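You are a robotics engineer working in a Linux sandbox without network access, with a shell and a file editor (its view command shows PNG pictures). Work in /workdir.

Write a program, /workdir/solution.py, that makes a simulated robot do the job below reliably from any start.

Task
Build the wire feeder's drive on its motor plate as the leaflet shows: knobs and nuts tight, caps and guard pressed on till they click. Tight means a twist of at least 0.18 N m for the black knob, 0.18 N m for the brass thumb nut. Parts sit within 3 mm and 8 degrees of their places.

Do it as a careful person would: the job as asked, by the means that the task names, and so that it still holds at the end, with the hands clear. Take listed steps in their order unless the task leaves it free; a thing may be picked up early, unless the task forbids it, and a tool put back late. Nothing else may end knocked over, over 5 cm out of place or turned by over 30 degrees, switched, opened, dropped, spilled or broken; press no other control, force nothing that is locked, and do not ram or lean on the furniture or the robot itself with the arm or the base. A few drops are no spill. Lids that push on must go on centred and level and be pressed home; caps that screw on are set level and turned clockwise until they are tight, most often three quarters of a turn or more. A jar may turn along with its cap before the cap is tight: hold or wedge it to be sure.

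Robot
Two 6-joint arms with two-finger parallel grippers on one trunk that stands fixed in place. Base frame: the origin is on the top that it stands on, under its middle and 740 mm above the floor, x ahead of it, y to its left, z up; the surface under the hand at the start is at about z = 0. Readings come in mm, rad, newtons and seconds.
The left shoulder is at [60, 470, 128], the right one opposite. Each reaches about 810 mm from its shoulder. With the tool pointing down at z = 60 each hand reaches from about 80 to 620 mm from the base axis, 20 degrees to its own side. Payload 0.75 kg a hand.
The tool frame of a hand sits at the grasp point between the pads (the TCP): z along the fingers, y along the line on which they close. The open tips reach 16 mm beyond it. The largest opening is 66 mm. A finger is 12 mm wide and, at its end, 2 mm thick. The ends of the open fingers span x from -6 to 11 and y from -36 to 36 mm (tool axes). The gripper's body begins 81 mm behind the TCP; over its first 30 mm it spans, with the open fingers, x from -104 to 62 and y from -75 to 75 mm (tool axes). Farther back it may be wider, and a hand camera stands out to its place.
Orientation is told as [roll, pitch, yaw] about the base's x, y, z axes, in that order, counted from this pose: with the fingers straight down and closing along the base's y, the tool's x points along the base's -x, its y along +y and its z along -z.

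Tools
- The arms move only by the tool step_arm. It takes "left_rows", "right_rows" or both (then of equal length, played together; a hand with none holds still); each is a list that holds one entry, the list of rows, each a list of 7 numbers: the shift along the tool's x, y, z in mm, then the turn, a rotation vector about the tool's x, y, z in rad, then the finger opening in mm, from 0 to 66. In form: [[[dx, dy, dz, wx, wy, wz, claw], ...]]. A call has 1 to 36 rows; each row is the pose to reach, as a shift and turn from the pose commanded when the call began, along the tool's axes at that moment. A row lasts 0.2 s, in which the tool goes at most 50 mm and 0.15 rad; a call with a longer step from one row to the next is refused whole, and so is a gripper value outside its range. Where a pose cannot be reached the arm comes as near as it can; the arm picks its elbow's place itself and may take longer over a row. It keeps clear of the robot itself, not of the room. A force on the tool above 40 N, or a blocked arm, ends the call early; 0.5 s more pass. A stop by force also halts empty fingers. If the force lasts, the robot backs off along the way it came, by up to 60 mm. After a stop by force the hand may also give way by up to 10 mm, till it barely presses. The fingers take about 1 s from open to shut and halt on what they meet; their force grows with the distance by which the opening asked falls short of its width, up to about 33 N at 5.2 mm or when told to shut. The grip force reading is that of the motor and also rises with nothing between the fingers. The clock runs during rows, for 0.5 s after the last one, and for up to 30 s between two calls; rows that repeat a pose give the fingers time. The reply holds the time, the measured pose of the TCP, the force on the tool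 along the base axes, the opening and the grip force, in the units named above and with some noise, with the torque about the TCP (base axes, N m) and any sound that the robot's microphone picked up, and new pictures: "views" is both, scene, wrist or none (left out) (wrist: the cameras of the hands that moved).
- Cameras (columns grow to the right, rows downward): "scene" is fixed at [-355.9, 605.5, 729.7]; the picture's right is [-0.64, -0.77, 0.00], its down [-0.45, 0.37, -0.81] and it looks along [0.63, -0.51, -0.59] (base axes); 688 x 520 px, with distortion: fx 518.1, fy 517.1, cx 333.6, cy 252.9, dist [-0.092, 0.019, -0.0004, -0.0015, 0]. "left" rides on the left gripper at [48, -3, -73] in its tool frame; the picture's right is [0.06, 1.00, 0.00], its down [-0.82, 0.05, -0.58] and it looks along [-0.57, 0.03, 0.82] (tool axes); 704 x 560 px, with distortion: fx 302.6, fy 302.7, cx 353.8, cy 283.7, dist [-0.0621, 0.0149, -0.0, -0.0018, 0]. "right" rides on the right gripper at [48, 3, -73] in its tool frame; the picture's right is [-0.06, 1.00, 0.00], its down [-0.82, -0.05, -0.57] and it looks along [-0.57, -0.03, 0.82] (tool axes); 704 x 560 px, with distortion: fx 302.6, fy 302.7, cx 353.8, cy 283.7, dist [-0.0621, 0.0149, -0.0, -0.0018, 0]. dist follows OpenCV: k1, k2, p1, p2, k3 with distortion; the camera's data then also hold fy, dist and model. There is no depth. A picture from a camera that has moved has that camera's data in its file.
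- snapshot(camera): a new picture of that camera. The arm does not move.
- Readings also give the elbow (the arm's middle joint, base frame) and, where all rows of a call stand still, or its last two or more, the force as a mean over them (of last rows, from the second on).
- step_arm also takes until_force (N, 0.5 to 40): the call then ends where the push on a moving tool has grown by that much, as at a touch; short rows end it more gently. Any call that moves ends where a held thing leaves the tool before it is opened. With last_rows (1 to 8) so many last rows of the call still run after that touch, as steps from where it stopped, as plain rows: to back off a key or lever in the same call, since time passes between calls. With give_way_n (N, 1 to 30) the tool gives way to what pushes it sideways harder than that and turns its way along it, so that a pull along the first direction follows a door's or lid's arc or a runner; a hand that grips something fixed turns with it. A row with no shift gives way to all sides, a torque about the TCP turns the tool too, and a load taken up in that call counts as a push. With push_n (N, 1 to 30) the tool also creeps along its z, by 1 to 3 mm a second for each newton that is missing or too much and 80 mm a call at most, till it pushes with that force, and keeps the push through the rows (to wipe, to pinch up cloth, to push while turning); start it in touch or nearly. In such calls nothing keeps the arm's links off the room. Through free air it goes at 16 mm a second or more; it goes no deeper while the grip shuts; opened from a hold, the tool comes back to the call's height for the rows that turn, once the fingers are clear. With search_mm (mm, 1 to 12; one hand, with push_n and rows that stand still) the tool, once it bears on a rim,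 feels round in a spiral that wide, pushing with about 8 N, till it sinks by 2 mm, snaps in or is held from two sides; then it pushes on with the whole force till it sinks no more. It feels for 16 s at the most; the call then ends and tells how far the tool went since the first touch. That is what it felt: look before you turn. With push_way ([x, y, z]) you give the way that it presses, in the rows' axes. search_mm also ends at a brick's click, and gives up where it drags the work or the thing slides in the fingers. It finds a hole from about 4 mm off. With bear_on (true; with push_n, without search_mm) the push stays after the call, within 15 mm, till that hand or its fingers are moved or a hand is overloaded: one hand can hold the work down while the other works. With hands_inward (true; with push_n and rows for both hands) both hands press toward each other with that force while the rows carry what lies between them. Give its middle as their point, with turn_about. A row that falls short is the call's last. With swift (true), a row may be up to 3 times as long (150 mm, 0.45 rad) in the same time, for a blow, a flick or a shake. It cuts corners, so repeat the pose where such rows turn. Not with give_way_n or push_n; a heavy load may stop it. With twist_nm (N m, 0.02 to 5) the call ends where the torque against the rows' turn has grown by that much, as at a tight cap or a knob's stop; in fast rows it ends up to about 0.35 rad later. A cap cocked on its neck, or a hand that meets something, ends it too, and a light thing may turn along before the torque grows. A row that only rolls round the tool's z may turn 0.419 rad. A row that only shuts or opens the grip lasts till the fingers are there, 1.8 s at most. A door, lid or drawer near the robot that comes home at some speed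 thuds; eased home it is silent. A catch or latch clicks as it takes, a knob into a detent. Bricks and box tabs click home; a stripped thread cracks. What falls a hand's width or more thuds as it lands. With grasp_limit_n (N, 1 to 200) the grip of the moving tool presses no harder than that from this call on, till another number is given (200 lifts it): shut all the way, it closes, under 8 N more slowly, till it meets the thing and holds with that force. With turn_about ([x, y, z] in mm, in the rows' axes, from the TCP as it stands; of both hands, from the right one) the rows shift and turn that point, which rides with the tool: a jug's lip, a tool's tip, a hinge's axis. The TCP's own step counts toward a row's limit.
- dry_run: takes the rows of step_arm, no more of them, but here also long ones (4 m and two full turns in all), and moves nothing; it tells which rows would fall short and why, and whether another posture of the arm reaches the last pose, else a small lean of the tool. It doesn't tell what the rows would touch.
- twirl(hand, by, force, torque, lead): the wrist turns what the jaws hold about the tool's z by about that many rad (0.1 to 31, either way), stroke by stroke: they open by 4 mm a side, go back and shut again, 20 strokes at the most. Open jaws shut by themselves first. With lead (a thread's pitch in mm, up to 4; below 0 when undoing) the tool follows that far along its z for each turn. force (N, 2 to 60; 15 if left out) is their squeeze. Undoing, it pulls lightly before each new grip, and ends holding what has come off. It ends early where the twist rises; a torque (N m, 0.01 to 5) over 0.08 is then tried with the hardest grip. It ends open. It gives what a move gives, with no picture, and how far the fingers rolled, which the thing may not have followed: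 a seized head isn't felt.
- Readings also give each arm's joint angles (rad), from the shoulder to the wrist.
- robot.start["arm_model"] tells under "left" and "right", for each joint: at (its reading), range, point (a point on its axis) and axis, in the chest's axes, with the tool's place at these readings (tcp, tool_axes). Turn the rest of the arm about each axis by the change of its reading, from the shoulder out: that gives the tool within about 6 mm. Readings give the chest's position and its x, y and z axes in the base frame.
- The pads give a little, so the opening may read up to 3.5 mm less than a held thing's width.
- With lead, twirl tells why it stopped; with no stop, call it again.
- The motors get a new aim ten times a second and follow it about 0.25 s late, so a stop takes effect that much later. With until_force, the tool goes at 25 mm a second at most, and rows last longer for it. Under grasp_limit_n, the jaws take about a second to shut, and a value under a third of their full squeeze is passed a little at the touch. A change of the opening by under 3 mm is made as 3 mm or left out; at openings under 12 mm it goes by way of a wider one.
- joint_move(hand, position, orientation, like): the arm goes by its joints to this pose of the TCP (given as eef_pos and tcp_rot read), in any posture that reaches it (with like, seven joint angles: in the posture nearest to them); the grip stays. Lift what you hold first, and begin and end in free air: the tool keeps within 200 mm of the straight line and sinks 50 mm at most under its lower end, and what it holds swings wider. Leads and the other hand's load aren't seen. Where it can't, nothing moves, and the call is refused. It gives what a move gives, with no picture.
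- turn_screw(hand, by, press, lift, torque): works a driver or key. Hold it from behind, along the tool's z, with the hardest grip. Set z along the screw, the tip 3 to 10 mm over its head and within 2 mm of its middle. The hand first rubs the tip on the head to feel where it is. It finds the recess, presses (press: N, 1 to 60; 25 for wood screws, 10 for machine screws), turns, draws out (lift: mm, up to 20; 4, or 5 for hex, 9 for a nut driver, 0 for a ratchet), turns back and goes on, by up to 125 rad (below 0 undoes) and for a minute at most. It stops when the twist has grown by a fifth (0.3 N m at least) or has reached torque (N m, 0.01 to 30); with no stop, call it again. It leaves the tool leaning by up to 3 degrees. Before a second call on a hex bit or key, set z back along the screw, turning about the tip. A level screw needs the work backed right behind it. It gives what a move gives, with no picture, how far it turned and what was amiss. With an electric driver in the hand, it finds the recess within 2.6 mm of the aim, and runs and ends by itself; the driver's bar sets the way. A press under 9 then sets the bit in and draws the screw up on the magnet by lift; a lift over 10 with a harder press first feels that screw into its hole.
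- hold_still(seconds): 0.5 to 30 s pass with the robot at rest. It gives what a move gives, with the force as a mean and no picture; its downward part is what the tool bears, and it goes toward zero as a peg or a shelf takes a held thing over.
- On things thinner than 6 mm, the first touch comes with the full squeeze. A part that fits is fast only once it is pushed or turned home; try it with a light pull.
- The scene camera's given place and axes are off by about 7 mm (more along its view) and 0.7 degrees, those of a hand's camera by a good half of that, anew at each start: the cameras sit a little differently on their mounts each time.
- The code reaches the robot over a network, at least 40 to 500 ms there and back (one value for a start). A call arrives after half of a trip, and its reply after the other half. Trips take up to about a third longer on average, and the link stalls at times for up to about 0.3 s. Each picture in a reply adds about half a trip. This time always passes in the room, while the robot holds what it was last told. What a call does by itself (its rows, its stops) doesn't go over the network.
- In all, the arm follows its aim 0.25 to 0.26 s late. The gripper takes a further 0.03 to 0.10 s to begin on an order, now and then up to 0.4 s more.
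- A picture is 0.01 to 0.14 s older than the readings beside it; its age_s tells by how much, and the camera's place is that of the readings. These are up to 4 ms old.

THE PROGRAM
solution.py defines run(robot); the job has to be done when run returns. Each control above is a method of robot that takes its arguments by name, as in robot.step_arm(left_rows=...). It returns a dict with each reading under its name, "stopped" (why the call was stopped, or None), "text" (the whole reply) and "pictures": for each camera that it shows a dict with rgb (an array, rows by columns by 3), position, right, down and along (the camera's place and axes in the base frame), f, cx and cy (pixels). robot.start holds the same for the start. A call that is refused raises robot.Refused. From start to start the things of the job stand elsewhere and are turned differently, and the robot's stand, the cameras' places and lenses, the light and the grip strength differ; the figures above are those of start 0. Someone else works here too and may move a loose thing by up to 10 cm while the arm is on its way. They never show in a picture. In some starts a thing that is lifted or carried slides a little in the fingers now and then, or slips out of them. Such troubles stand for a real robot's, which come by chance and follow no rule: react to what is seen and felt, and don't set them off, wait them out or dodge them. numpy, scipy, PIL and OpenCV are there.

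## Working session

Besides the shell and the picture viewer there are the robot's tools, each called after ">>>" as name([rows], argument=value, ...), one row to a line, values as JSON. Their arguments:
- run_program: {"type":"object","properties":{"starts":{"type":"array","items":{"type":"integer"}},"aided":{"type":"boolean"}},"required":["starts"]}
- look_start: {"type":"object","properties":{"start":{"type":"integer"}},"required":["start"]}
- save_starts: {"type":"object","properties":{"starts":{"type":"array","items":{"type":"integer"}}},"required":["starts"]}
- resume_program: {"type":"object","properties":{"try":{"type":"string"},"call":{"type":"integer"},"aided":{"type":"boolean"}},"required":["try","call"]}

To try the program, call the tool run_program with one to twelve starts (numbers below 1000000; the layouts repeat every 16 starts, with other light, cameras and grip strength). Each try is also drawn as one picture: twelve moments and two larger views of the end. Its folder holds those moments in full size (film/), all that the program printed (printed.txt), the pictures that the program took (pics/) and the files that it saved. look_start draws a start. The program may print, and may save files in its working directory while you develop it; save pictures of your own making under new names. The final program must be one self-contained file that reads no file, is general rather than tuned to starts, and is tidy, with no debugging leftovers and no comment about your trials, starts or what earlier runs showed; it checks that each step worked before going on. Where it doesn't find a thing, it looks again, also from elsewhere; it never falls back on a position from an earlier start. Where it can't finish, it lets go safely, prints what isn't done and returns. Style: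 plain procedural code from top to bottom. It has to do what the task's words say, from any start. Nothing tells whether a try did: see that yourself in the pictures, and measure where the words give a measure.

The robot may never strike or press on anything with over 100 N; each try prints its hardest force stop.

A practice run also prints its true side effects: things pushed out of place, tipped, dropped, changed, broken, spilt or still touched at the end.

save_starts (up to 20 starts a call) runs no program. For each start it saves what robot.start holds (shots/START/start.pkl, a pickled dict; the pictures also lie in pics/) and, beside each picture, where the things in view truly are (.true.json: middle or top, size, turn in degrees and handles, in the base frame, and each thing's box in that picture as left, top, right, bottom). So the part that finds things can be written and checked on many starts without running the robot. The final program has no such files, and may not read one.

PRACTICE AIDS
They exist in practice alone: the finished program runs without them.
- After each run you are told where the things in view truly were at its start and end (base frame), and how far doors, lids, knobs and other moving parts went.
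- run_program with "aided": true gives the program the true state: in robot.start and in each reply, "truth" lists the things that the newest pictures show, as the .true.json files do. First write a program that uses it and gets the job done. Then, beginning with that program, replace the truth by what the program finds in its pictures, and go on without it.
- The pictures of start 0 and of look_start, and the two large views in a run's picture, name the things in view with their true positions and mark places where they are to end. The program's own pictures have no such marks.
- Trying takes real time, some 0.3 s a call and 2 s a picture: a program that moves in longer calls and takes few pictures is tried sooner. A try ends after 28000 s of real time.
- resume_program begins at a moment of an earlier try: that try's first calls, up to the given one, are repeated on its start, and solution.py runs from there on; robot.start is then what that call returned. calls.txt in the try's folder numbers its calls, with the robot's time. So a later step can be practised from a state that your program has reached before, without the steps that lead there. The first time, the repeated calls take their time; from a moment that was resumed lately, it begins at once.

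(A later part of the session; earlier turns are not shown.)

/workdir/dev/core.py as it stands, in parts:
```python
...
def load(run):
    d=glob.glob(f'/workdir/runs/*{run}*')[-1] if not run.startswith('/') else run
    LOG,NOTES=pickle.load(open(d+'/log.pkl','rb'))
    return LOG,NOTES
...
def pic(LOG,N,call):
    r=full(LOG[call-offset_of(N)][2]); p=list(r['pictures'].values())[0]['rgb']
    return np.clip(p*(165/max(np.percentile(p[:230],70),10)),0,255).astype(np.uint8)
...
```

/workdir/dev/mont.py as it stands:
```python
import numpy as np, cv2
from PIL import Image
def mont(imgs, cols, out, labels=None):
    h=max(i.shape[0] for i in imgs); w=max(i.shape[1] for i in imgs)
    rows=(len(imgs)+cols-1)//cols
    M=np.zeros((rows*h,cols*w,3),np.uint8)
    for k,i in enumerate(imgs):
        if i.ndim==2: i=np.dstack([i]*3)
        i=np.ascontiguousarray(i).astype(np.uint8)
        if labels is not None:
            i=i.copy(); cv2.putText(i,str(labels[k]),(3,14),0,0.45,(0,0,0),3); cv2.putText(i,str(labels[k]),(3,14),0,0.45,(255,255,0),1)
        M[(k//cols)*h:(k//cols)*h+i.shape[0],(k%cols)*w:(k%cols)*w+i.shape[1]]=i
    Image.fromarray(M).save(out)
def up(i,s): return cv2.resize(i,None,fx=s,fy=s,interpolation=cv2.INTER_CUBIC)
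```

```bash
cd /workdir; cat src/65_pick*; cat src/22_parts*
```

```text
# ---------------------------------------------------------------- picking a part up and putting it down

def misses_near(job, tool):
    """How often a grasp at about this pose has failed."""
    return sum((np.abs(twist_of(inverse(other) @ tool)) < (6, 15, 6, 0.3, 0.3, 0.3)).all() for other in job["missed"])


def rate_pick(job, hand, part, grasp):
    """How good this grasp on a loose part is, or None."""
    tool = part["place"] @ grasp
    rating = rate(hand, tool, part["kind"]["width"] + 10, obstacles(job, but=part), 7.0)
    return None if rating is None else rating - 3 * misses_near(job, tool)


def pick_options(job, hand, part, leans=((0, 0),)):
    """The (rating, grasp) with which this hand can take the part, best first."""
    options = []
    for yaw in grasp_yaws(part["kind"]):
        for pitch, roll in leans:
            grasp = grasp_on(part["kind"], yaw, pitch, roll)
            rating = rate_pick(job, hand, part, grasp)
            if rating is not None:
                options.append((rating - abs(pitch) - 3 * abs(roll), grasp))
    return sorted(options, key=lambda option: -option[0])


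def nearest_twin(place, kind, like):
    """The pose that looks the same as place and is turned most nearly as like."""
    yaw = yaw_of(inverse(place) @ like)
    return place @ flat(0, 0, 0, yaw - wrap(yaw, kind["period"]) if kind["period"] else yaw)


def gripped(pinch, place):
    """How a part at this pose (tool frame) lies once the fingers have shut on it."""
    rotation = place[:3, :3] @ turn(np.cross(unit(place[1, :3] * pinch["axes"]), place[1, :3]))
    return pose(carry(place, pinch["grip"]) * (1, 0, 1), rotation) @ pose(-pinch["grip"])


def holding(hand):
    """Whether the part is still between the fingers; if not, it is struck from the hand."""
    if hand["held"] and read(hand, "width") < hand["held"]["width"] - 5:
        say('LOST', hand['held']['kind']['name'], tool_now(hand)[:3, 3])  # dev
        hand["last_seen"][hand["held"]["kind"]["name"]] = tool_now(hand)[:3, 3] * (1, 1, 0)
        hand["held"] = None
    return hand["held"] is not None


def widest_opening(width, tool, things):
    """An opening round a part of that width that keeps the fingers off its neighbours."""
    return next((width + spare for spare in (18, 14, 10) if clearance(hand_bodies(tool, width + spare), things, 5) > 4),
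                width + 7)


def on_plate(place):
    return place[2, 3] > 30


def on_table(place):
    """Whether a part at this pose stands upright on the table."""
    return place[2, 3] < 7 and tilt_of(place) < 0.14


def shows_well(kind, support):
    """Whether so much support for its edges proves a part; teeth give little."""
    return support > (0.25 if kind is GEAR else 0.38)


def locate(job, view, kind, place):
    """The pose of a part that is near this one, or None; and the fit's support."""
    if on_table(place):
        seen = fit_loose(study(job, view), kind, place)
        return seen["place"] if seen["merit"] > 0.3 or shows_well(kind, seen["support"]) else None, seen["support"]
    back, span = inverse(camera_of(view)), 2 if tilt_of(place) < 0.3 else 4
    blockers = fingers_in(view, 2.0) + [(join_shapes(assembly(job)), back @ job["plate"], -0.7)]
    start, _ = shift_shape(view, kind["shape"], back @ place, lattice(span, span, span, 1.0), blockers)
    doubt = [2, 2, 2, 0.03, 0.03, 0.001 if not kind["period"] else 0.15 if tilt_of(place) < 0.3 else 0.03]
    seen, support, _ = fit_shape(view, kind["shape"], start, doubt, (4, 3, 2, 1.5, 1.5), blockers)
    return inverse(back) @ seen if shows_well(kind, support) else None, support


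def clear_of(kind, place, tool, gap):
    """The tool's pose, drawn back till the fingertips are that far from a part at this pose."""
    return drawn_back(tool, gap + 16 - carry(inverse(tool) @ place, kind["shape"]["corners"])[:, 2].min())


def close_on(job, hand, kind, pinch, place, tool):
    """Brings the open fingers round the part, checks by eye that they stand right, and shuts them."""
    first, stance = place, pose(-carry(place, pinch["grip"])) @ tool

    def aim(place):
        return flat(*carry(place, pinch["grip"]), yaw_of(place @ inverse(first))) @ stance

    above = clear_of(kind, place, tool, 8)
    if not (glide(hand, above, 10.0) and settle(hand, above, 2.0, 2)):
        return False
    if pinch is not kind or on_plate(place):
        seen, _ = locate(job, look(hand), kind, place)
        place = place if seen is None else seen
        say('  above', (inverse(first) @ place)[:3, 3], seen is not None)  # dev
        if not settle(hand, clear_of(kind, place, aim(place), 5), 1.0, 4):
            return False
    if not glide(hand, aim(place), 5.0, until_force=10.0) and np.linalg.norm((tool_now(hand) - aim(place))[:3, 3]) > 6:
        return False
    for leeway in (1.0, 1.0, 1.3, 1.8):
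        seen, support = locate(job, look(hand), kind, place)
        if seen is None and pinch is kind:
            break
        place = place if seen is None else seen
        miss = (inverse(tool_now(hand)) @ aim(place))[:3, 3]
        say('  at grip', miss, support)  # dev
        if (np.abs(miss) < leeway * np.array([2.0, 3.0, 2.6])).all():
            width = set_claw(hand, 0, grasp_limit_n=200) + 1.5
            say('  width', width, pinch['width'])  # dev
            if width > 6 and abs(width - pinch["width"]) < (3.5 if pinch is kind else 5 if on_plate(place) else 20):
                hand["held"] = dict(kind=kind, width=kind["width"] if pinch is kind else width, support=support,
                                    place=gripped(pinch, inverse(tool_now(hand)) @ place))
            break
        if not settle(hand, aim(place), 1.2, 3):
            break
    return hand["held"] is not None


def pick_up(job, hand, part, grasp):
    """Looks at an upright part from near by and takes it. False if it wasn't as expected or the fingers missed it."""
    kind = part["kind"]
    place = levelled(part["place"] @ pose(kind["grip"])) @ pose(-kind["grip"])
    clear_way(job, hand)
    job["last_seen"][kind["name"]] = middle_of(part) * (1, 1, 0)
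    hand["claw"] = opening = widest_opening(kind["width"], place @ grasp, obstacles(job, but=part))
    if not travel(job, hand, clear_of(kind, place, place @ grasp, 45), rest=1):
        return False
    if not on_plate(place):
        part["clarity"] = 0.0
        again = [other for other in take_stock(job, look(hand)) if other["kind"] is kind and same_spot(part, other)]
        say('pick', kind['name'], hand['name'], middle_of(part), [(middle_of(p), round(p['merit'], 2)) for p in again])  # dev
        strike(job, part)
        if not again:
            job["missed"].append(place @ grasp)
            return False
        part, before, place = again[0], place, levelled(nearest_twin(again[0]["place"], kind, place))
        if kind["keyed"] and abs(yaw_of(inverse(before) @ place)) > 0.3:
            return False
        if clearance(hand_bodies(place @ grasp, opening), obstacles(job, but=part), 1) < -2:
            return False
    close_on(job, hand, kind, kind, place, place @ grasp)
    strike(job, part)
    if not hand["held"]:
        job["missed"].append(place @ grasp)
        set_claw(hand, opening)
        back_off(hand, 40)
    return hand["held"] is not None


def see_held(view):
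    """Fits the held part in the picture and notes how it lies in the hand. False if it can't be made out."""
    hand, tips = view["hand"], pose((0, 0, 16))
    held, blockers = hand["held"], fingers_in(view)
    kind = held["kind"]
    shape = join_shapes([(kind["shape"], inverse(tips) @ held["place"])])
    guess = inverse(camera_seat(hand, hand["flaws"])) @ tips
    doubt = np.array([1.0, 0.25, 1.0, 0.008, 0.03, 0.03 if kind["period"] else 0.004])
    place, support, _ = fit_shape(view, shape, guess, doubt, (3, 2, 1.5, 1.5), blockers)
    say('  held', (twist_of(inverse(guess) @ place) * (1, 1, 1, 57.3, 57.3, 57.3)).round(1).tolist(), support, held['support'])  # dev
    if support < 0.9 * held["support"]:
        yaws = np.arange(-0.4, 0.41, 0.1) if kind["period"] and kind["axes"].sum() > 1 else [0.0]
        starts = [shift_shape(view, shape, guess @ pose(rotation=(0, pitch, 0)) @ flat(0, 0, 0, yaw),
                              lattice(8, 0, 10, 1.0), blockers, 3.0) for pitch in np.arange(-0.7, 0.71, 0.1) for yaw in yaws]
        slid = max((fit_shape(view, shape, start, 2.5 * doubt, (6, 4, 3, 2, 1.5, 1.5), blockers)
                    for start, _ in sorted(starts, key=lambda found: -found[1])[:4]), key=lambda fit: fit[1])
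        say('  slid?', (twist_of(inverse(guess) @ slid[0]) * (1, 1, 1, 57.3, 57.3, 57.3)).round(1).tolist(), slid[1], 'SLID' * int(slid[1] > 1.25 * support))  # dev
        if slid[1] > 1.25 * support:
            place, support, _ = slid
    known = support > 0.55 * held["support"]
    if known:
        held["place"] = tips @ inverse(guess) @ place @ inverse(tips) @ held["place"]
    return known


def well_held(held):
    """Whether the part lies in the fingers squarely and deeply enough to be put in its seat."""
    x, _, z = carry(held["place"], held["kind"]["grip"]) - (0, 0, 16)
    return tilt_of(held["place"] @ DOWN) < (0.1 if held["kind"] in THREADED else 0.25) and -4 < x < 6.5 and abs(z) < 5


# The axes of a part along which the fingers may close on it.
ROUND, ACROSS_X, ACROSS_Y, ACROSS_Z = (1, 1, 0), (1, 0, 0), (0, 1, 0), (0, 0, 1)


def bore(radius, *heights, y=0.0):
    """The outlines of a hole underneath and at these heights."""
    return [circle(radius, z, y=y) for z in (-0.01, *heights)]


def make_pinch(grip, axes, width):
    return dict(grip=np.array(grip, float), axes=np.array(axes, float), width=width)


def make_kind(name, solids, colours, pinches, marks=(), coats=(), period=0.0, ends=((0, 0, 0),), start=0.0):
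    """A kind of part, with its origin under its axis.

    colours: one for each solid; marks: outlines and coats: coloured areas on top;
    pinches: (point, axes, width); the first is the fingertips' place when it is mounted, the others are for a fallen part;
    period: the turn after which it looks the same (0 for round parts); ends: the points that have to meet the seat;
    start: how far over its seat it rests till it is turned or pressed.
    """
    shape = make_shape(solids, marks, spacing=1.2)
    low, high = shape["corners"].min(0), shape["corners"].max(0)
    return dict(name=name, shape=shape, solids=list(zip(solids, colours)), coats=coats, **make_pinch(*pinches[0]),
                pinches=[make_pinch(*pinch) for pinch in pinches[1:]], bite=0.5 if pinches[0][1] == ROUND else 2.0,
                period=period, keyed=len(ends) > 1, ends=np.array(ends, float), start=start,
                height=high[2], middle=(low + high) / 2, half=(high - low) / 2, size=(high - low).max())


def round_pinches(*places):
    """Pinches across the axis, at these (z, width)."""
    return [((0, 0, z), ROUND, width) for z, width in places]


def wheel_kind(name, colour, radius, thickness, hub, height):
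    pinches = round_pinches((thickness + 3.5, 2 * hub), (thickness / 2, 2 * radius - 3), (height - 4.5, 2 * hub))
    return make_kind(name, [lathe((radius, 0), (radius, thickness)), lathe((hub, thickness), (hub, height))],
                     [colour] * 2, pinches, bore(4.1, height))


def roll_kind(name, colour, ring_colour, radius, bevel, outer, inner, hole):
    body = lathe((radius - bevel, 0), (radius, bevel), (radius, 12 - bevel), (radius - bevel, 12))
    rings = [circle(size, 12) for size in (outer, inner, hole)]
    return make_kind(name, [body], [colour], round_pinches((4.5, 2 * radius), (6, 2 * radius)), rings,
                     list(zip(rings, (ring_colour, colour, "dark"))))


def guide_kind(name, colour, spouts, period):
    back, front = np.vstack(spouts)[:, 0].min(), np.vstack(spouts)[:, 0].max()
    pinches = [*(((0, 0, z), ACROSS_Y, 13.6) for z in (15, 19, 8)), (((back + front) / 2, 0, 15.5), ACROSS_X, front - back),
               ((0, 0, 13.5), ACROSS_Z, 26.9)]
    return make_kind(name, [block((-8.8, 8.8), (-6.75, 6.75), (0, 26.9)), *spouts], [colour] * (1 + len(spouts)), pinches,
                     period=period, ends=((9, 0, 0), (-9, 0, 0)))


def end_guide_kind(name, colour, nozzle):
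    return guide_kind(name, colour, [spout(15.7, (nozzle, 8.9), (1.6, 24.2)), spout(15.7, (4.2, -8.9), (4.2, -15.6)),
                                     spout(15.7, (6, -15.6), (6, -21.7))], 2 * np.pi)


ARM_LENGTH, ARM_SWING = 45.0, np.radians(19.6)
GEAR = wheel_kind("white gear", "white", 24.4, 9.7, 7.6, 22)
PINION = wheel_kind("brass pinion", "brass", 15.0, 9.0, 7.1, 20)
INLET = end_guide_kind("blue inlet guide", "blue", 3.4)
MIDDLE = guide_kind("black middle guide", "dark",
                    [spout(15.3, (3.6, 8.9 * end), (1.5, 18 * end)) for end in (1, -1)], np.pi)
OUTLET = end_guide_kind("brass outlet guide", "brass", 2.6)
DRIVE_ROLL = roll_kind("yellow drive roll", "dark", "brass", 18.7, 1.9, 15.5, 11.6, 9.3)
PRESSURE_ROLL = roll_kind("silver pressure roll", "silver", "dark", 18.3, 1.5, 15.0, 11.6, 6.3)
KNOB = make_kind("black knob", [lathe((10.2, 0), (10.2, 14.7)), lathe((14.1, 14.7), (14.1, 26.2), (12.4, 28), corners=8)],
                 ["dark"] * 2, round_pinches((18, 25.4), (20.5, 26), (6, 20.4)), bore(4.2), period=np.pi / 4, start=8.0)
NUT = make_kind("brass thumb nut", [lathe((8.9, 0), (8.9, 4.8)), lathe((8.9, 4.8), (12.7, 6.3), (12.7, 16.4), (10.4, 18))],
                ["brass"] * 2, round_pinches((10, 25.4), (12.5, 25.4)), [*bore(4.35, 18), circle(8.7, -0.01)], start=8.6)
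CAP = make_kind("red cap", [lathe((9, 0), (9, 12.3), (5.2, 13.5), (1, 14))], ["red"], round_pinches((4.5, 18), (6.5, 18)),
                bore(3.0), start=0.8)
ARM = make_kind("green pressure arm",
                [lathe((11, 0), (11, 22.8)), block((0, ARM_LENGTH), (-7.4, 7.4), (0, 8.7)),
                 lathe((12.3, 0), (12.3, 9.1), x=ARM_LENGTH), lathe((5, 9.1), (5, 22.8), x=ARM_LENGTH, corners=16),
                 lathe((2.8, 22.8), (2.8, 31), x=ARM_LENGTH, corners=12)], ["green"] * 3 + ["silver"] * 2,
                [*round_pinches((12.5, 22), (17, 22), (6, 22)), ((22, 0, 4.4), ACROSS_Y, 14.8),
                 ((ARM_LENGTH, 0, 4.5), ROUND, 24.6), ((22, 0, 4.4), ACROSS_Z, 8.7)],
                bore(4.3, 22.8), period=2 * np.pi, ends=((0, 0, 0), (ARM_LENGTH / 2, 0, 0)))
GUARD = make_kind("orange gear guard",
                  [block((-17.4, 2.4), (-61.8, 61.8), (0, 23.3)), block((2.4, 12.9), (-13.8, 13.8), (20.5, 23.3)),
                   *(lathe((6.1, 0), (6.1, 23.9), y=y, corners=24) for y in (60, -60)),
                   block((-13, 0.9), (-13.4, 13.4), (23.3, 35))], ["orange"] * 5,
                  [((-6.05, 0, 26.5), ACROSS_X, 13.9), ((-6.05, 0, 31), ACROSS_X, 13.9), ((-6.05, 0, 31), ACROSS_Y, 26.8),
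                   *(((-7.5, y, 12), axes, width) for y in (25, -25)
                     for axes, width in ((ACROSS_X, 19.8), (ACROSS_Z, 23.3)))],
                  [circle(4.1, 23.95, y=y, corners=16) for y in (60, -60)],
                  period=2 * np.pi, ends=((0, 60, 0), (0, -60, 0)), start=1.5)
KINDS = (GEAR, PINION, INLET, MIDDLE, OUTLET, DRIVE_ROLL, KNOB, ARM, NUT, PRESSURE_ROLL, CAP, GUARD)
GUIDES, THREADED, PRESSED, REVERSIBLE = (INLET, MIDDLE, OUTLET), (KNOB, NUT), (CAP, GUARD), (DRIVE_ROLL, PRESSURE_ROLL)


def make_seat(kind, spot, side=1, z=0.0, yaw=0.0):
    return dict(kind=kind, place=flat(spot[0], side * spot[1], z, yaw), side=side)


def leaflet_steps():
    """The parts' places on the plate, step by step. Rolls and caps ride on the arms, and their places follow them."""
    pin = np.array(ARM_POST) - ARM_LENGTH * np.array([np.sin(ARM_SWING), np.cos(ARM_SWING)])
    sides = (1, -1)
    return [[*(make_seat(GEAR, GEAR_POST, side) for side in sides), make_seat(PINION, PINION_POST)],
            [make_seat(MIDDLE, POCKET, 0, yaw=np.pi / 2), make_seat(INLET, POCKET, 1, yaw=-np.pi / 2),
             make_seat(OUTLET, POCKET, -1, yaw=np.pi / 2)],
            [make_seat(DRIVE_ROLL, GEAR_POST, side, 10.0) for side in sides],
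            [make_seat(KNOB, GEAR_POST, side, 22.0) for side in sides],
            [make_seat(ARM, ARM_POST, side, yaw=-side * (np.pi / 2 + ARM_SWING)) for side in sides],
            [make_seat(NUT, ARM_POST, side, 23.6) for side in sides],
            [make_seat(PRESSURE_ROLL, pin, side, 10.0) for side in sides],
            [make_seat(CAP, pin, side, 22.8) for side in sides],
            [make_seat(GUARD, GUARD_PIN, 0)]]
```

```bash
cd /workdir; cat src/40_arm*; cat dev/f.sh; cat dev/ed.py; cat dev/core.py; cat resume.sh; cat build.sh
```

```text
# ---------------------------------------------------------------- the arms

UPPER_ARM, FOREARM, WRIST = 305.9, 300.0, 200.0
LOWEST_JOINTS = np.array([-2.95, -1.55, 0.25, -2.9, 0.05, -2.95])
HIGHEST_JOINTS = np.array([2.95, 1.37, 2.82, 2.9, 2.14, 2.95])
DOWN = pose(rotation=np.diag([-1.0, 1.0, -1.0]))
MIRROR = np.diag([1.0, -1.0, 1.0, 1.0])
OPEN = 66.0

# How far each flaw of an arm may go: joint zeros, sag, lean of the base, link lengths, the camera's seat.
FLAW_DOUBT = np.r_[[0.045] * 6, [0.015] * 3, [0.012] * 2, [2.0] * 2, [3.5] * 3, [0.006] * 3]
NO_FLAWS = np.zeros(len(FLAW_DOUBT))
# A fine move starts this far from its goal, so that friction always holds the joints on the same side.
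RUN_IN = np.array([0.007, -0.012, -0.014, -0.012, 0.016, 0.010])
# How hard each joint pulls toward its aim (N m for a rad), and how far off it friction alone can hold it (rad).
STIFFNESS = np.array([55.0, 160.0, 163.0, 35.0, 78.0, 6.0])
FRICTION = np.array([0.005, 0.005, 0.007, 0.003, 0.012, 0.008])


def new_hand(robot, name, last_seen):
    hand = dict(robot=robot, name=name, side=1 if name == "left" else -1, reading=robot.start,
                claw=OPEN, flaws=NO_FLAWS, held=None, backed=np.zeros(6), heard="", last_seen=last_seen)
    hand["shoulder"] = np.array([60.0, 470.0 * hand["side"], 128.0])
    hand["mount"] = inverse(read_tool(hand)) @ given_camera(robot.start["pictures"][name])
    return hand


def read(hand, name):
    return hand["reading"][hand["name"] + "_" + name]


def read_tool(hand):
    return pose(read(hand, "eef_pos"), Rotation.from_euler("xyz", read(hand, "tcp_rot")).as_matrix()) @ DOWN


def given_camera(picture):
    left, _, right = np.linalg.svd(np.array([picture["right"], picture["down"], picture["along"]], float).T)
    return pose(picture["position"], left @ right)


def hinge(axis, angle, length=0.0):
    """A turn about y (axis 1) or z (axis 2), followed by a step along the new z."""
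    c, s = np.cos(angle), np.sin(angle)
    if axis == 1:
        return np.array([[c, 0, s, s * length], [0, 1, 0, 0], [-s, 0, c, c * length], [0, 0, 0, 1]])
    return np.array([[c, -s, 0, 0], [s, c, 0, 0], [0, 0, 1, length], [0, 0, 0, 1]])


def tool_at(hand, joints, flaws=NO_FLAWS):
    """The tool's pose at these joint angles; with no flaws, the pose that the robot reads."""
    upper, fore, wrist = np.sin(np.cumsum(joints[[1, 2, 4]]))
    angles = joints + flaws[:6]
    angles[[1, 2, 4]] += flaws[6:9] * (0.75 * upper + 0.45 * fore + 0.1 * wrist - 0.8, fore + 0.25 * wrist - 1, wrist)
    return (pose(hand["shoulder"], (*flaws[9:11], 0)) @ hinge(2, angles[0]) @ hinge(1, angles[1], UPPER_ARM + flaws[11])
            @ hinge(1, angles[2], FOREARM + flaws[12]) @ hinge(2, angles[3]) @ hinge(1, angles[4])
            @ hinge(2, angles[5], WRIST))


def plain_joints(hand, tool):
    x, y, z = tool[:3, 3] - WRIST * tool[:3, 2] - hand["shoulder"]
    bend = np.arccos(np.clip((x * x + y * y + z * z - UPPER_ARM ** 2 - FOREARM ** 2) / (2 * UPPER_ARM * FOREARM), -1, 1))
    lean = np.arctan2(np.hypot(x, y), z) - np.arctan2(FOREARM * np.sin(bend), UPPER_ARM + FOREARM * np.cos(bend))
    waist = np.arctan2(y, x)
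    rest = (hinge(2, waist) @ hinge(1, lean + bend))[:3, :3].T @ tool[:3, :3]
    return np.array([waist, lean, bend, np.arctan2(rest[1, 2], rest[0, 2]), np.arccos(np.clip(rest[2, 2], -1, 1)),
                     np.arctan2(rest[2, 1], -rest[2, 0])])


def joints_now(hand):
    return plain_joints(hand, read_tool(hand))


def joints_for(hand, tool):
    """The joint readings at which the tool truly has this pose."""
    wanted = joints = plain_joints(hand, tool)
    for _ in range(3):
        joints = wrap(joints + wrap(wanted - plain_joints(hand, tool_at(hand, joints, hand["flaws"]))))
    return joints


def tool_now(hand):
    return tool_at(hand, joints_now(hand), hand["flaws"])


def camera_seat(hand, flaws):
    """The camera's pose in the tool's frame."""
    return pose(flaws[13:16]) @ hand["mount"] @ pose(rotation=flaws[16:19])


def joint_room(hand, tool):
    """How far (rad) the joints stay from their ends at this pose; below 0 it is out of reach."""
    joints = joints_for(hand, tool)
    return min((joints - LOWEST_JOINTS).min(), (HIGHEST_JOINTS - joints).min())


def upright(x, y, z, yaw=0.0, pitch=0.0, roll=0.0):
    """A tool pose with the fingers down; a pitch below 0 points them ahead."""
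    return flat(x, y, z, yaw) @ pose(rotation=(0, pitch, 0)) @ pose(rotation=(roll, 0, 0)) @ DOWN


def raised(frame, height):
    return pose((0, 0, height)) @ frame


def between(start, goal, count):
    """So many poses in even steps from one pose to another."""
    change = twist_of(inverse(start) @ goal)
    return [start @ pose(share * change[:3], share * change[3:]) for share in np.arange(1, count + 1) / count]


def aim_for(hand, joints):
    """The pose to ask for to get these joint readings: joints that back off have to be led by their slack."""
    reach = np.hypot(*(tool_at(hand, joints)[:2, 3] - hand["shoulder"][:2]))
    slack = np.sign(RUN_IN) * (0.007, 0.032 * min(reach / 500, 1), 0.013, 0.006, 0.004, 0.006)
    return tool_at(hand, joints + hand["backed"] * slack)


def send(hand, rows, **options):
    """Plays these rows (shift and turn) with the hand's opening. False if something stopped them."""
    rows = [[*map(float, row), float(hand["claw"])] for row in rows]
    hand["reading"] = hand["robot"].step_arm(**{hand["name"] + "_rows": [rows]}, **options)
    hand["heard"] += str(hand["reading"].get("heard", ""))
    return not hand["reading"]["stopped"]


def still(count=1):
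    return np.zeros((count, 6))


def play(hand, path, rest=0, **options):
    """Runs the arm through these joint readings, and waits for so many rows at the last."""
    joints = joints_now(hand)
    aims = [aim_for(hand, joints)]
    for before, after in zip([joints, *path], path):
        hand["backed"] = np.clip(hand["backed"] + np.sign(RUN_IN) * wrap(after - before) / 0.004, 0, 1)
        aim = aim_for(hand, after)
        step = twist_of(inverse(aims[-1]) @ aim)
        aims += between(aims[-1], aim, 1 + int(max(np.linalg.norm(step[:3]) / 49.5, np.linalg.norm(step[3:]) / 0.149)))
    aims += aims[-1:] * rest
    return all(send(hand, [twist_of(inverse(aims[first]) @ aim) for aim in aims[first + 1:first + 37]], **options)
               for first in range(0, len(aims) - 1, 36))


def arc(hand, start, goal, speed):
    """Joint readings on the way between two; the tool swings round the shoulder and eases in and out."""
    ends = [hinge(2, -joints[0]) @ pose(-hand["shoulder"]) @ tool_at(hand, joints * (1, 1, 1, 1, 1, 0))
            for joints in (start, goal)]
    change, swing = turn_of(inverse(ends[0]) @ ends[1]), goal - start
    length = np.linalg.norm(ends[1][:3, 3] - ends[0][:3, 3]) + abs(swing[0]) * max(abs(end[0, 3]) for end in ends)
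    angle = np.linalg.norm(change) + abs(swing[0] - swing[5]) + 0.5 * abs(swing[0])
    count = int(np.ceil(1.3 * max(length / speed, angle / 0.135, 0.5)))
    even = np.arange(1, count + 1) / count
    return [plain_joints(hand, pose(hand["shoulder"]) @ hinge(2, start[0] + share * swing[0])
                         @ pose((1 - share) * ends[0][:3, 3] + share * ends[1][:3, 3],
                                ends[0][:3, :3] @ turn(share * change))
                         @ hinge(2, start[5] + share * swing[5])) for share in even - 0.045 * np.sin(2 * np.pi * even)]


def joints_within(hand, tool):
    """The joint readings that come nearest to this true pose."""
    def miss(joints):
        return twist_of(inverse(tool) @ tool_at(hand, joints, hand["flaws"])) * (1, 1, 1, 150, 150, 150)

    joints, ends = joints_for(hand, tool), (LOWEST_JOINTS - 0.05, HIGHEST_JOINTS + 0.05)
    if (joints == np.clip(joints, *ends)).all() and np.linalg.norm(miss(joints)) < 2:
        return joints
    return least_squares(miss, np.clip(plain_joints(hand, tool), LOWEST_JOINTS, HIGHEST_JOINTS), bounds=ends, max_nfev=15).x


def go(hand, tool, speed=42.0, rest=0):
    """Brings the tool to about this true pose. False if something stopped it."""
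    return play(hand, arc(hand, joints_now(hand), joints_within(hand, tool), speed), rest)


def glide(hand, tool, step=2.5, rest=1, **options):
    """Moves the tool slowly and straight to this true pose. False if something stopped it."""
    ends = read_tool(hand), tool_at(hand, joints_within(hand, tool))
    change = twist_of(inverse(ends[0]) @ ends[1])
    count = 1 + int(max(np.linalg.norm(change[:3]), 100 * np.linalg.norm(change[3:])) / step)
    return play(hand, [plain_joints(hand, place) for place in between(*ends, count)], rest, **options)


def side_miss(hand, tool, points):
    """How far these points of the tool's frame are, at worst, beside where they would be with the tool at this pose."""
    return np.linalg.norm((carry(tool_now(hand), points) - carry(tool, points))[:, :2], axis=1).max()


def settle(hand, tool, within, tries, points=((0, 0, 16),)):
    """Brings the tool to this true pose, from a little above, until the points are within so many mm of their places."""
    goal, force = joints_within(hand, tool), np.linalg.norm(read(hand, "contact_force"))
    for attempt in range(tries):
        if side_miss(hand, tool, points) < within * (1 + 0.15 * attempt) and abs(tool_now(hand)[2, 3] - tool[2, 3]) < 2.5:
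            break
        path = arc(hand, joints_now(hand), goal + RUN_IN, 25.0)
        path += [goal + share * RUN_IN for share in (1, 0.7, 0.45, 0.2, 0)]
        if not play(hand, path, rest=1) or np.linalg.norm(read(hand, "contact_force")) > force + 11:
            return False
    return True


def strain(hand):
    """How far the joints are held off their aims, reckoned from the force and the torque on the resting tool."""
    joints = joints_now(hand)
    tool, load = tool_at(hand, joints), np.r_[np.divide(read(hand, "mean force"), 1000), read(hand, "moment")]
    moved = [tool_at(hand, joints + step) for step in 0.001 * np.eye(6)]
    levers = np.array([np.r_[(place - tool)[:3, 3], turn_of(place @ inverse(tool))] for place in moved]) / 0.001
    return levers @ load / STIFFNESS


def relax(hand):
    """Brings the arm's aim to where the tool is held, so that the hand won't jump when it lets go."""
    for _ in range(5):
        send(hand, still(4))
        joints, off = joints_now(hand), strain(hand)
        jump, row = (twist_of(inverse(tool_at(hand, joints)) @ tool_at(hand, joints + off - np.clip(off, -held, held)))
                     for held in (FRICTION, FRICTION / 2))
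        say('  relax', tool_now(hand)[:3, 3], read(hand, 'mean force'), read(hand, 'moment'), jump[:3])  # dev
        if np.linalg.norm(jump[:3]) < 1.5:
            break
        send(hand, np.outer(np.linspace(0.2, 0.75, 4), row))


def set_claw(hand, width, **options):
    hand["claw"] = float(np.clip(width, 0, OPEN))
    send(hand, still(), **options)
    return read(hand, "width")


def finger_places(tool, width):
    return [tool @ flip @ pose((0, width / 2, 0)) for flip in (np.eye(4), MIRROR)]


def arm_bodies(hand, joints):
    """The upper arm and the forearm, as (shape, pose)."""
    upper = pose(hand["shoulder"]) @ hinge(2, joints[0]) @ hinge(1, joints[1])
    return [(LIMB, upper), (LIMB, upper @ hinge(1, 0, UPPER_ARM) @ hinge(1, joints[2]) @ pose((0, 0, -45)))]


def look(hand):
    """A picture from the hand's camera, with the readings that belong to it."""
    send(hand, still(), views="wrist")
    return view_of(hand, hand["reading"]["pictures"][hand["name"]])


def view_of(hand, picture):
    view = dict(picture, hand=hand, joints=joints_now(hand), width=read(hand, "width"))
    prepare_edges(view)
    return view


def camera_of(view, flaws=None):
    hand = view["hand"]
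    flaws = hand["flaws"] if flaws is None else flaws
    return tool_at(hand, view["joints"], flaws) @ camera_seat(hand, flaws)


def fingers_in(view, margin=0.7):
    """The fingers, as blockers of the view."""
    tool = inverse(camera_seat(view["hand"], view["hand"]["flaws"]))
    return [(FINGER, place, margin) for place in finger_places(tool, view["width"])]


def aiming(hand, target, distance, attitude, row=130):
    """The tool pose, turned as attitude, from which the camera sees the target that far off and in that row."""
    seat = camera_seat(hand, hand["flaws"])
    spot = carry(seat, distance * unit((0, (row - 280) / 300, 1)))
    return pose(np.asarray(target, float) - attitude[:3, :3] @ spot, attitude[:3, :3])


def drawn_back(tool, distance):
    return tool @ pose((0, 0, -distance))
#!/bin/bash
# f.sh RUN [first] [last]: short log; V=1 keeps the fine lines
awk -F'[][]' -v a=${2:-0} -v b=${3:-99999} '$2>=a && $2<=b' /workdir/runs/$1*/said.txt | grep -v "  plate \[" | grep -v "roll -5" | grep -v "): touch$" | grep -v "since the first touch" | grep -v "stops so far" | grep -v "  peak" | { if [ -z "$V" ]; then grep -v "] *width" | grep -Ev "^\[[0-9]+\] +(held|offset|roll|lined|down|examine|at grip|slid\?.*[0-9] *$|TRUTH)"; else cat; fi; } | sed -E 's/  +/ /g; s/\[ /[/g; s/STOPPED step_arm stopped in row [0-9]+/STOP/; s/[()]//g; s/(\.[0-9])[0-9]/\1/g' | cut -c1-${W:-110}
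import glob
def path(p): return glob.glob('/workdir/src/'+p+'*')[0]
def sub(p,a,b):
    p=path(p); s=open(p).read(); assert a in s,(p,a); open(p,'w').write(s.replace(a,b))
def cut(p,start,end,new):
    p=path(p); s=open(p).read(); a=s.index(start); b=s.index(end,a) if end else len(s); open(p,'w').write(s[:a]+new+s[b:])
import glob, pickle, sys, time, json, types
def note(*a, **k): pass
def _plain(job): return None
def say(*a): print(*[np.round(x, 2) if isinstance(x, (float, np.ndarray, np.floating)) else x for x in a])
for _f in sorted(glob.glob('/workdir/src/[0-9]*.py')):
    exec(compile(open(_f).read(), _f, 'exec'))
from mont import mont, up
np.set_printoptions(suppress=True, precision=2, linewidth=170, legacy="1.25")
DEG=np.array([1,1,1,57.3,57.3,57.3])
def draw(view, items, box=None, s=3, blockers=(), pad=12):
    """items: list of (shape, place)"""
    E=[seen_edges(view,sh,pl,blockers) for sh,pl in items]
    U=[pixels(view,carry(pl,e[0])) for (sh,pl),e in zip(items,E)]
    if box is None:
        a=np.vstack(U) if U else []; box=np.r_[a.min(0)-pad,a.max(0)+pad].astype(int) if len(a) else (0,0,704,560)
    x0,y0,x1,y1=max(box[0],0),max(box[1],0),box[2],box[3]
    if s>50: s=s/max(x1-x0,y1-y0)
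    im=up(np.ascontiguousarray(np.clip(view['rgb'][y0:y1,x0:x1]*view.get('gain',1),0,255).astype(np.uint8)),s)
    for u,e in zip(U,E):
        for (x,y),w in zip(u,e[2]):
            cv2.circle(im,(int(round((x-x0+0.5)*s-0.5)),int(round((y-y0+0.5)*s-0.5))),1 if s>2.5 else 0,(255,0,255) if w>0.9 else (0,255,255),-1)
    return im
def load(run):
    d=glob.glob(f'/workdir/runs/*{run}*')[-1] if not run.startswith('/') else run
    LOG,NOTES=pickle.load(open(d+'/log.pkl','rb'))
    return LOG,NOTES
def full(r):
    r=dict(r)
    if r.get('pictures'): r['pictures']={h:{k:(cv2.imdecode(v,1) if k=='rgb' else v) for k,v in p.items()} for h,p in r['pictures'].items()}
    return r
def hands_of(LOG,flaws=None):
    rb=types.SimpleNamespace(start=full(LOG[0][2])); H={h:new_hand(rb,h,{}) for h in ('left','right')}
    for h in flaws or (): H[h]['flaws']=flaws[h]
    return H
def view_at(LOG,i,H):
    r=full(LOG[i][2]); h=[k for k in r['pictures'] if k!='scene'][0]; H[h]['reading']=r
    return view_of(H[h],r['pictures'][h])
def offset_of(N): return ([a[1] for n,a,k in N if a[0]=='offset'] or [0])[0]
def pic(LOG,N,call):
    r=full(LOG[call-offset_of(N)][2]); p=list(r['pictures'].values())[0]['rgb']
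    return np.clip(p*(165/max(np.percentile(p[:230],70),10)),0,255).astype(np.uint8)
def job_at(LOG,N,call):
    off=offset_of(N); S=[a[1] for n,a,k in N if a[0]=='state' and n-1+off<=call]; st=S[-1]
    by={k['name']:k for k in KINDS}
    return job_from(st,LOG[call-off][2])
def job_from(st,reading):
    by={k['name']:k for k in KINDS}; H={}
    for n,h in st['hands'].items():
        side=1 if n=='left' else -1
        H[n]=dict(h,name=n,side=side,reading=reading,backed=np.zeros(6),heard='',last_seen={},shoulder=np.array([60.0,470.0*side,128.0]),held=None)
    part=lambda p: dict(p,kind=by[p['kind']])
    return dict(hands=H,last_seen={},sightings=[], viewpoints=[], missed=[],plate=st['plate'],leaflet=st['leaflet'],loose=[part(p) for p in st['loose']],mounted=[part(p) for p in st['mounted']])
def jv(LOG,N,call):
    job=job_at(LOG,N,call); return job,view_at(LOG,call-offset_of(N),job['hands'])
#!/bin/bash
# usage: resume.sh RUN CALL main.py : embeds the last dumped state at or before CALL
cd /workdir && python3 - "$@" <<'PY'
import sys,glob,pickle,base64,zlib
run,call,main=(sys.argv[1:4]+['src/90_main.py'])[:3]
LOG,N=pickle.load(open(glob.glob(f'runs/*{run}*')[-1]+'/log.pkl','rb'))
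off=([a[1] for n,a,k in N if a[0]=='offset'] or [0])[0]
S=[(n-1+off,a[1]) for n,a,k in N if a[0]=='state']
print('states at',[n for n,_ in S])
n,state=[s for s in S if s[0]<=int(call)][-1]
open('dev/_main.py','w').write((open('src/90_main.py').read() if main!='src/90_main.py' else '')+open(main).read()+'\nimport base64, pickle, zlib\nSTATE = pickle.loads(zlib.decompress(base64.b64decode(%r)))\nOFFSET = %d\n'%(base64.b64encode(zlib.compress(pickle.dumps(state))),n))
print('resume at call',n)
PY
./build.sh dev dev/_main.py
#!/bin/bash
# usage: build.sh [dev [main.py]]
cd /workdir
if [ "$1" = dev ]; then
  if [ -n "$2" ]; then cat $(ls src/[0-8]*.py) $2 dev/harness.py > solution.py; else cat src/[0-9]*.py dev/harness.py > solution.py; fi
else cat src/[0-9]*.py | grep -v '# dev$' > solution.py; fi
python3 -m py_compile solution.py && rm -rf __pycache__
```

```bash
cd /workdir/dev; V=1 W=170 ./f.sh 033_start94 470 520; echo; V=1 W=170 ./f.sh 033_start89 555 590
```

```text
[471] examine brass thumb nut [-1.0, 0.1, 0.9, -0.1, -0.1, -0.0, 0.7] [-1.3, 0.2, 1.7, -0.1, -0.1, -0.0, 0.7] [0.4, -1.4, 1.5, -5.2, -4.9, -0.0, 0.5]
[471] mounted? brass thumb nut True True
[471] direct right 0.6 0.4
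[474] pick brass thumb nut right [314.8 -32.3 10.2] [[316.1, -30.2, 9.6], 0.9]
[477] at grip [1.3 -0.6 0.2 ] 0.7
[478] width 25.9 25.4
[481] held [-0.1, -0.1, -0.1, -0.0, -0.1, -0.0] 0.6 0.7
[481] offset [0.5 -1.4 22.7 0.4 -0.4 0.1]
[483] lined [0.3 0.4 19.1]
[484] down [0.6 1.7 12.3] [2.4, 5.2, 4.3]
[486] STOP right hand: it sank and bears again, or is held from two sides
[486] searched -3.5
[487] relax [316.7 32.7 105.8] [0.9, 0.9, 1.0] [-0.0, 0.0, 0.0] [0. 0. 0.]
[487] felt [4.3 8.9 6.3] [1.2, 1.7, 1.2]
[488] roll 2.7 2.7 [317.6 33.4 98.4] 24.7 M0.00 [0.6, 0.3, 0.1]
[489] relax [317.6 33.4 98.2] [0.1, -0.2, -0.3] [-0.0, -0.0, 0.0] [0. 0. 0.]
[493] roll 5.6 5.5 [311.0 21.4 102.6] 0.0 M-0.00 [-0.6, -2.6, -0.8]
[493] LOST brass thumb nut [311.0 21.4 102.6]
[496] examine brass thumb nut [-2.4, 2.1, 0.1, -0.0, -0.4, -0.0, 0.2] [1.2, 1.1, 1.6, -0.3, 0.2, 0.0, 0.1] [3.7, 3.9, 5.8, -13.6, 8.2, -0.0, 0.2]
[498] examine brass thumb nut [-2.0, -0.7, -0.5, 0.1, 0.2, -0.0, 0.1] [0.1, 0.7, 17.6, 0.3, 0.1, 0.0, 0.1] [-0.9, 1.7, 1.2, 7.2, -12.5, -0.0, 0.2]
[500] examine brass thumb nut [-0.5, -1.9, -0.7, -0.2, 0.3, -0.0, 0.2] [0.1, 1.0, 17.8, 0.1, 0.2, 0.0, 0.2] [-3.3, 3.3, 9.1, -0.3, -7.0, -0.0, 0.2]
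[500] mounted? brass thumb nut False False
[500] search brass thumb nut [312.4 23.8 60. ]
[513] stray brass thumb nut [334.4 74.0 61.8] [178, 0.6, 1.1, 0, 0.5, 1.0, 87, 0.4, 1.0]
[513] rescue brass thumb nut -1.4 'left', [0. , 0. , 12.5], 25.4, 0.0
[517] above [0.3 0.4 1.7] True
[520] at grip [0.3 -0.3 -1.6] 0.6

[557] examine green pressure arm [0.4, -0.4, -0.1, 0.7, -0.4, -0.2, 0.8] [0.3, -0.2, 0.7, 0.5, 0.1, -0.4, 0.8] [0.2, 0.2, 1.2, 6.2, -0.0, -0.2, 0.6]
[557] mounted? green pressure arm True True
[557] direct left 0.6 0.4
[560] pick brass thumb nut left [237.6 210.5 8.1] [[236.3, 210.4 , 8.1], 0.8]
[563] at grip [1. 0.3 -1.4] 0.7
[564] width 26.5 25.4
[567] held [0.1, -0.0, -0.5, -0.0, -0.4, -0.0] 0.7 0.7
[567] offset [-0.2 1.2 25.3 -0.8 -0.4 0.0]
[569] lined [-0.4 -0.0 19.3]
[570] down [0.2 0.1 11.7] [-2.6, 4.4, -1.1]
[572] relax [310.9 -30.1 104.9] [0.3, -1.5, 9.4] [0.1, 0.0, 0.0] [-2.8 0.2 -18.9 ]
[574] relax [311.0 -29.9 105.5] [-0.8, 1.4, -1.4] [-0.0, -0.0, 0.0] [0. 0. 0.]
[574] felt [1.3 -2.6 9.0] [-1.5, 0.8, -1.7]
[575] roll 2.7 2.7 [304.1 -35.1 104.6 ] 24.7 M0.00 [0.5, -5.0, 4.5]
[576] relax [304.2 -35.2 104.5 ] [0.8, -5.9, 4.4] [0.0, 0.0, 0.0] [-0.7 9.5 -8.4]
[578] relax [305.1 -36.0 105.1] [1.1, -2.7, -0.6] [0.0, 0.0, -0.0] [0. 0. 0.]
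[584] roll 5.5 5.5 [308.6 -27.1 107.7] 0.0 M0.00 [0.8, -2.1, 1.8]
[584] LOST brass thumb nut [308.6 -27.1 107.7]
[587] examine brass thumb nut [2.0, 0.3, -0.2, -0.4, -0.2, 0.0, 0.2] [0.8, -1.0, 2.1, 0.0, -0.2, -0.0, 0.2] [3.3, -2.9, 6.7, 5.0, 5.4, 0.0, 0.3]
[589] examine brass thumb nut [-2.2, 1.2, -0.5, 0.1, -0.1, 0.0, 0.1] [1.3, -1.0, 18.4, -0.1, 0.5, -0.0, 0.1] [-2.2, -0.6, 3.0, -14.5, -0.1, 0.0, 0.2]
```

```bash
cd /workdir/dev; cat > t10.py <<'E'
from core import *
ims=[]
for run,c in (('033_start94',481),('033_start89',567)):
    LOG,N=load(run)
    p=pic(LOG,N,c)
    ims.append(up(np.ascontiguousarray(p[60:380,200:520]),2.5))
cv2.imwrite('/workdir/pics/t.png',np.hstack(ims)[...,::-1])
E
python3 t10.py; for r in /workdir/runs/033_start* /workdir/runs/032_start*; do echo -n "$(basename $r): "; V=1 W=200 ./f.sh $(basename $r) | grep -B8 -E "roll 2\.[0-9] |roll [0-9]\.[0-9] .* M" | grep -E " down " | awk '{printf "%s%s %s %s | ", $1,$3,$4,$5}'; echo; done
```

```text
033_start82: [297][-0.7 -0.2 7.0] | [360][-0.2 -0.1 6.7] | [451][-0.4 0.2 9.1] | [526][-0.8 0.1 8.5] | 
033_start83: [233][-0.2 0.4 8.9] | [287][-0.5 -0.6 6.4] | [379][0.0 0.2 8.8] | [423][0.2 0.8 9.6] | 
033_start85: [260][-0.9 -0.4 7.2] | [331][-0.6 -0.5 5.9] | [455][-0.7 -0.4 9.1] | [569][-0.7 -0.1 8.2] | 
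033_start86: [315][-1.0 1. 7.3] | [380][0.2 0.0 7.4 | [488][-0.2 0.3 8.2 | [540][0.4 -0.2 6.6] | 
033_start88: [346][-0.5 0.1 7.9] | [435][-0.1 0.1 8.2] | [537][-0.1 0.4 8.4] | [596][-0.6 0.2 9.4 | 
033_start89: [367][-0.0 -0.7 8.1] | [463][-0.2 -0.7 6.9] | [570][0.2 0.1 11.7] | [682][-0.2 0.2 8.7 | [757][-0.9 -0.4 8.5] | 
033_start91: [254][-1.1 0.0 7.8] | [313][-0.6 0.2 10.6] | [414][-0.4 0.0 9.3 | [465][-0.6 -0. 8.8 | 
033_start92: [237][-0.1 0.0 7.8] | [295][-0.0 -0.1 7.1] | [379][-0.5 0.6 8.9] | [432][-0.3 -0.2 8.4] | 
033_start93: [251][-1.3 1.2 11.5] | [323][-0.2 -0.2 6.9] | [411][0.3 -0.0 8.4] | [470][-0.2 -0.0 8.4] | 
033_start94: [290][-0.6 0.1 7.7] | [352][-0.7 0.4 7.5] | [398][0.1 -0.3 0.8] | [439][-0.9 0.3 8.8] | [484][0.6 1.7 12.3] | [550][-0.0 0.4 -1.1] | 
033_start96: [315][-1.1 0.8 7.9] | [376][0.2 -1.5 10.1] | [485][-0.6 0.4 8.6] | [564][-0.2 0.3 9.6] | 
033_start97: [238][-0.6 0.1 8.1] | [281][0.2 -0.6 9.8] | [377][-0.7 0.2 8.8] | [436][-0.4 -0.5 7.6 | 
032_start64: [279][-1.1 1.0 9.5] | [347][-0.4 0.1 7.5 | [441][-0.3 0.6 8.5] | [491][0.0 0.0 8.2] | 
032_start65: [241][0.0 0.9 8.0] | [289][0.3 -0.1 7.2] | [390][0.3 -0.1 9.9] | [448][-0.3 -0.2 8.4] | 
032_start67: [274][-0.6 -0.2 8.0] | [339][0.0 0.1 7.5] | [448][-0.4 0.5 9.6] | [505][-0.4 -0.9 8.3] | 
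032_start68: [289][-0.7 1.2 8.3] | [340][0.2 -0.1 9.9] | [472][-0.4 0.7 9.3 | [535][-0.9 -0.2 8.9] | 
032_start70: [271][-0.1 0.4 6.8] | [324][-0.4 0.5 7.0] | [426][-0.9 0.6 10.6 | [486][-0.3 -0.1 8.5] | 
032_start71: [248][0.5 -0.2 10.2] | [309][-0.1 0.2 8.0] | [357][0.4 0.8 0.2] | [398][-0.1 0.6 8.1] | [458][-0.4 -0.1 9.1] | 
032_start73: [275][-0.9 -0.2 6.9] | [335][-0.2 -0.7 9.0] | [420][1.4 -1.3 13.3] | [476][-1.0 -0.0 8.7] | 
032_start74: [292][-0.2 0.0 7.6] | [355][0.4 -0.1 7.6] | [451][-1.3 0.5 11.3] | [534][-0.3 0.6 9.3] | 
032_start75: [401][-0.9 0.1 7.4] | [466][-0.8 0.0 7.8] | [559][-0.5 0.1 8.2] | [605][0.0 -0.3 9.9] | 
032_start77: [248][0.1 -0.2 8.6] | [309][-0.5 -0.9 8.0] | [400][0.4 0.2 7.8] | [446][-0.7 -0.8 9.0] | 
032_start78: [318][-0.3 -0.3 8.2] | [392][0.1 -0.3 8.1] | [518][-0.1 -0.1 9.1] | [577][0.7 -0.0 9.6] | 
032_start79: [271][-0.9 -0.1 7. | [319][-0.4 -0.2 7.0] | [410][-0.2 0.1 9.0] | [469][-0.5 -0.6 8.4] | 
```

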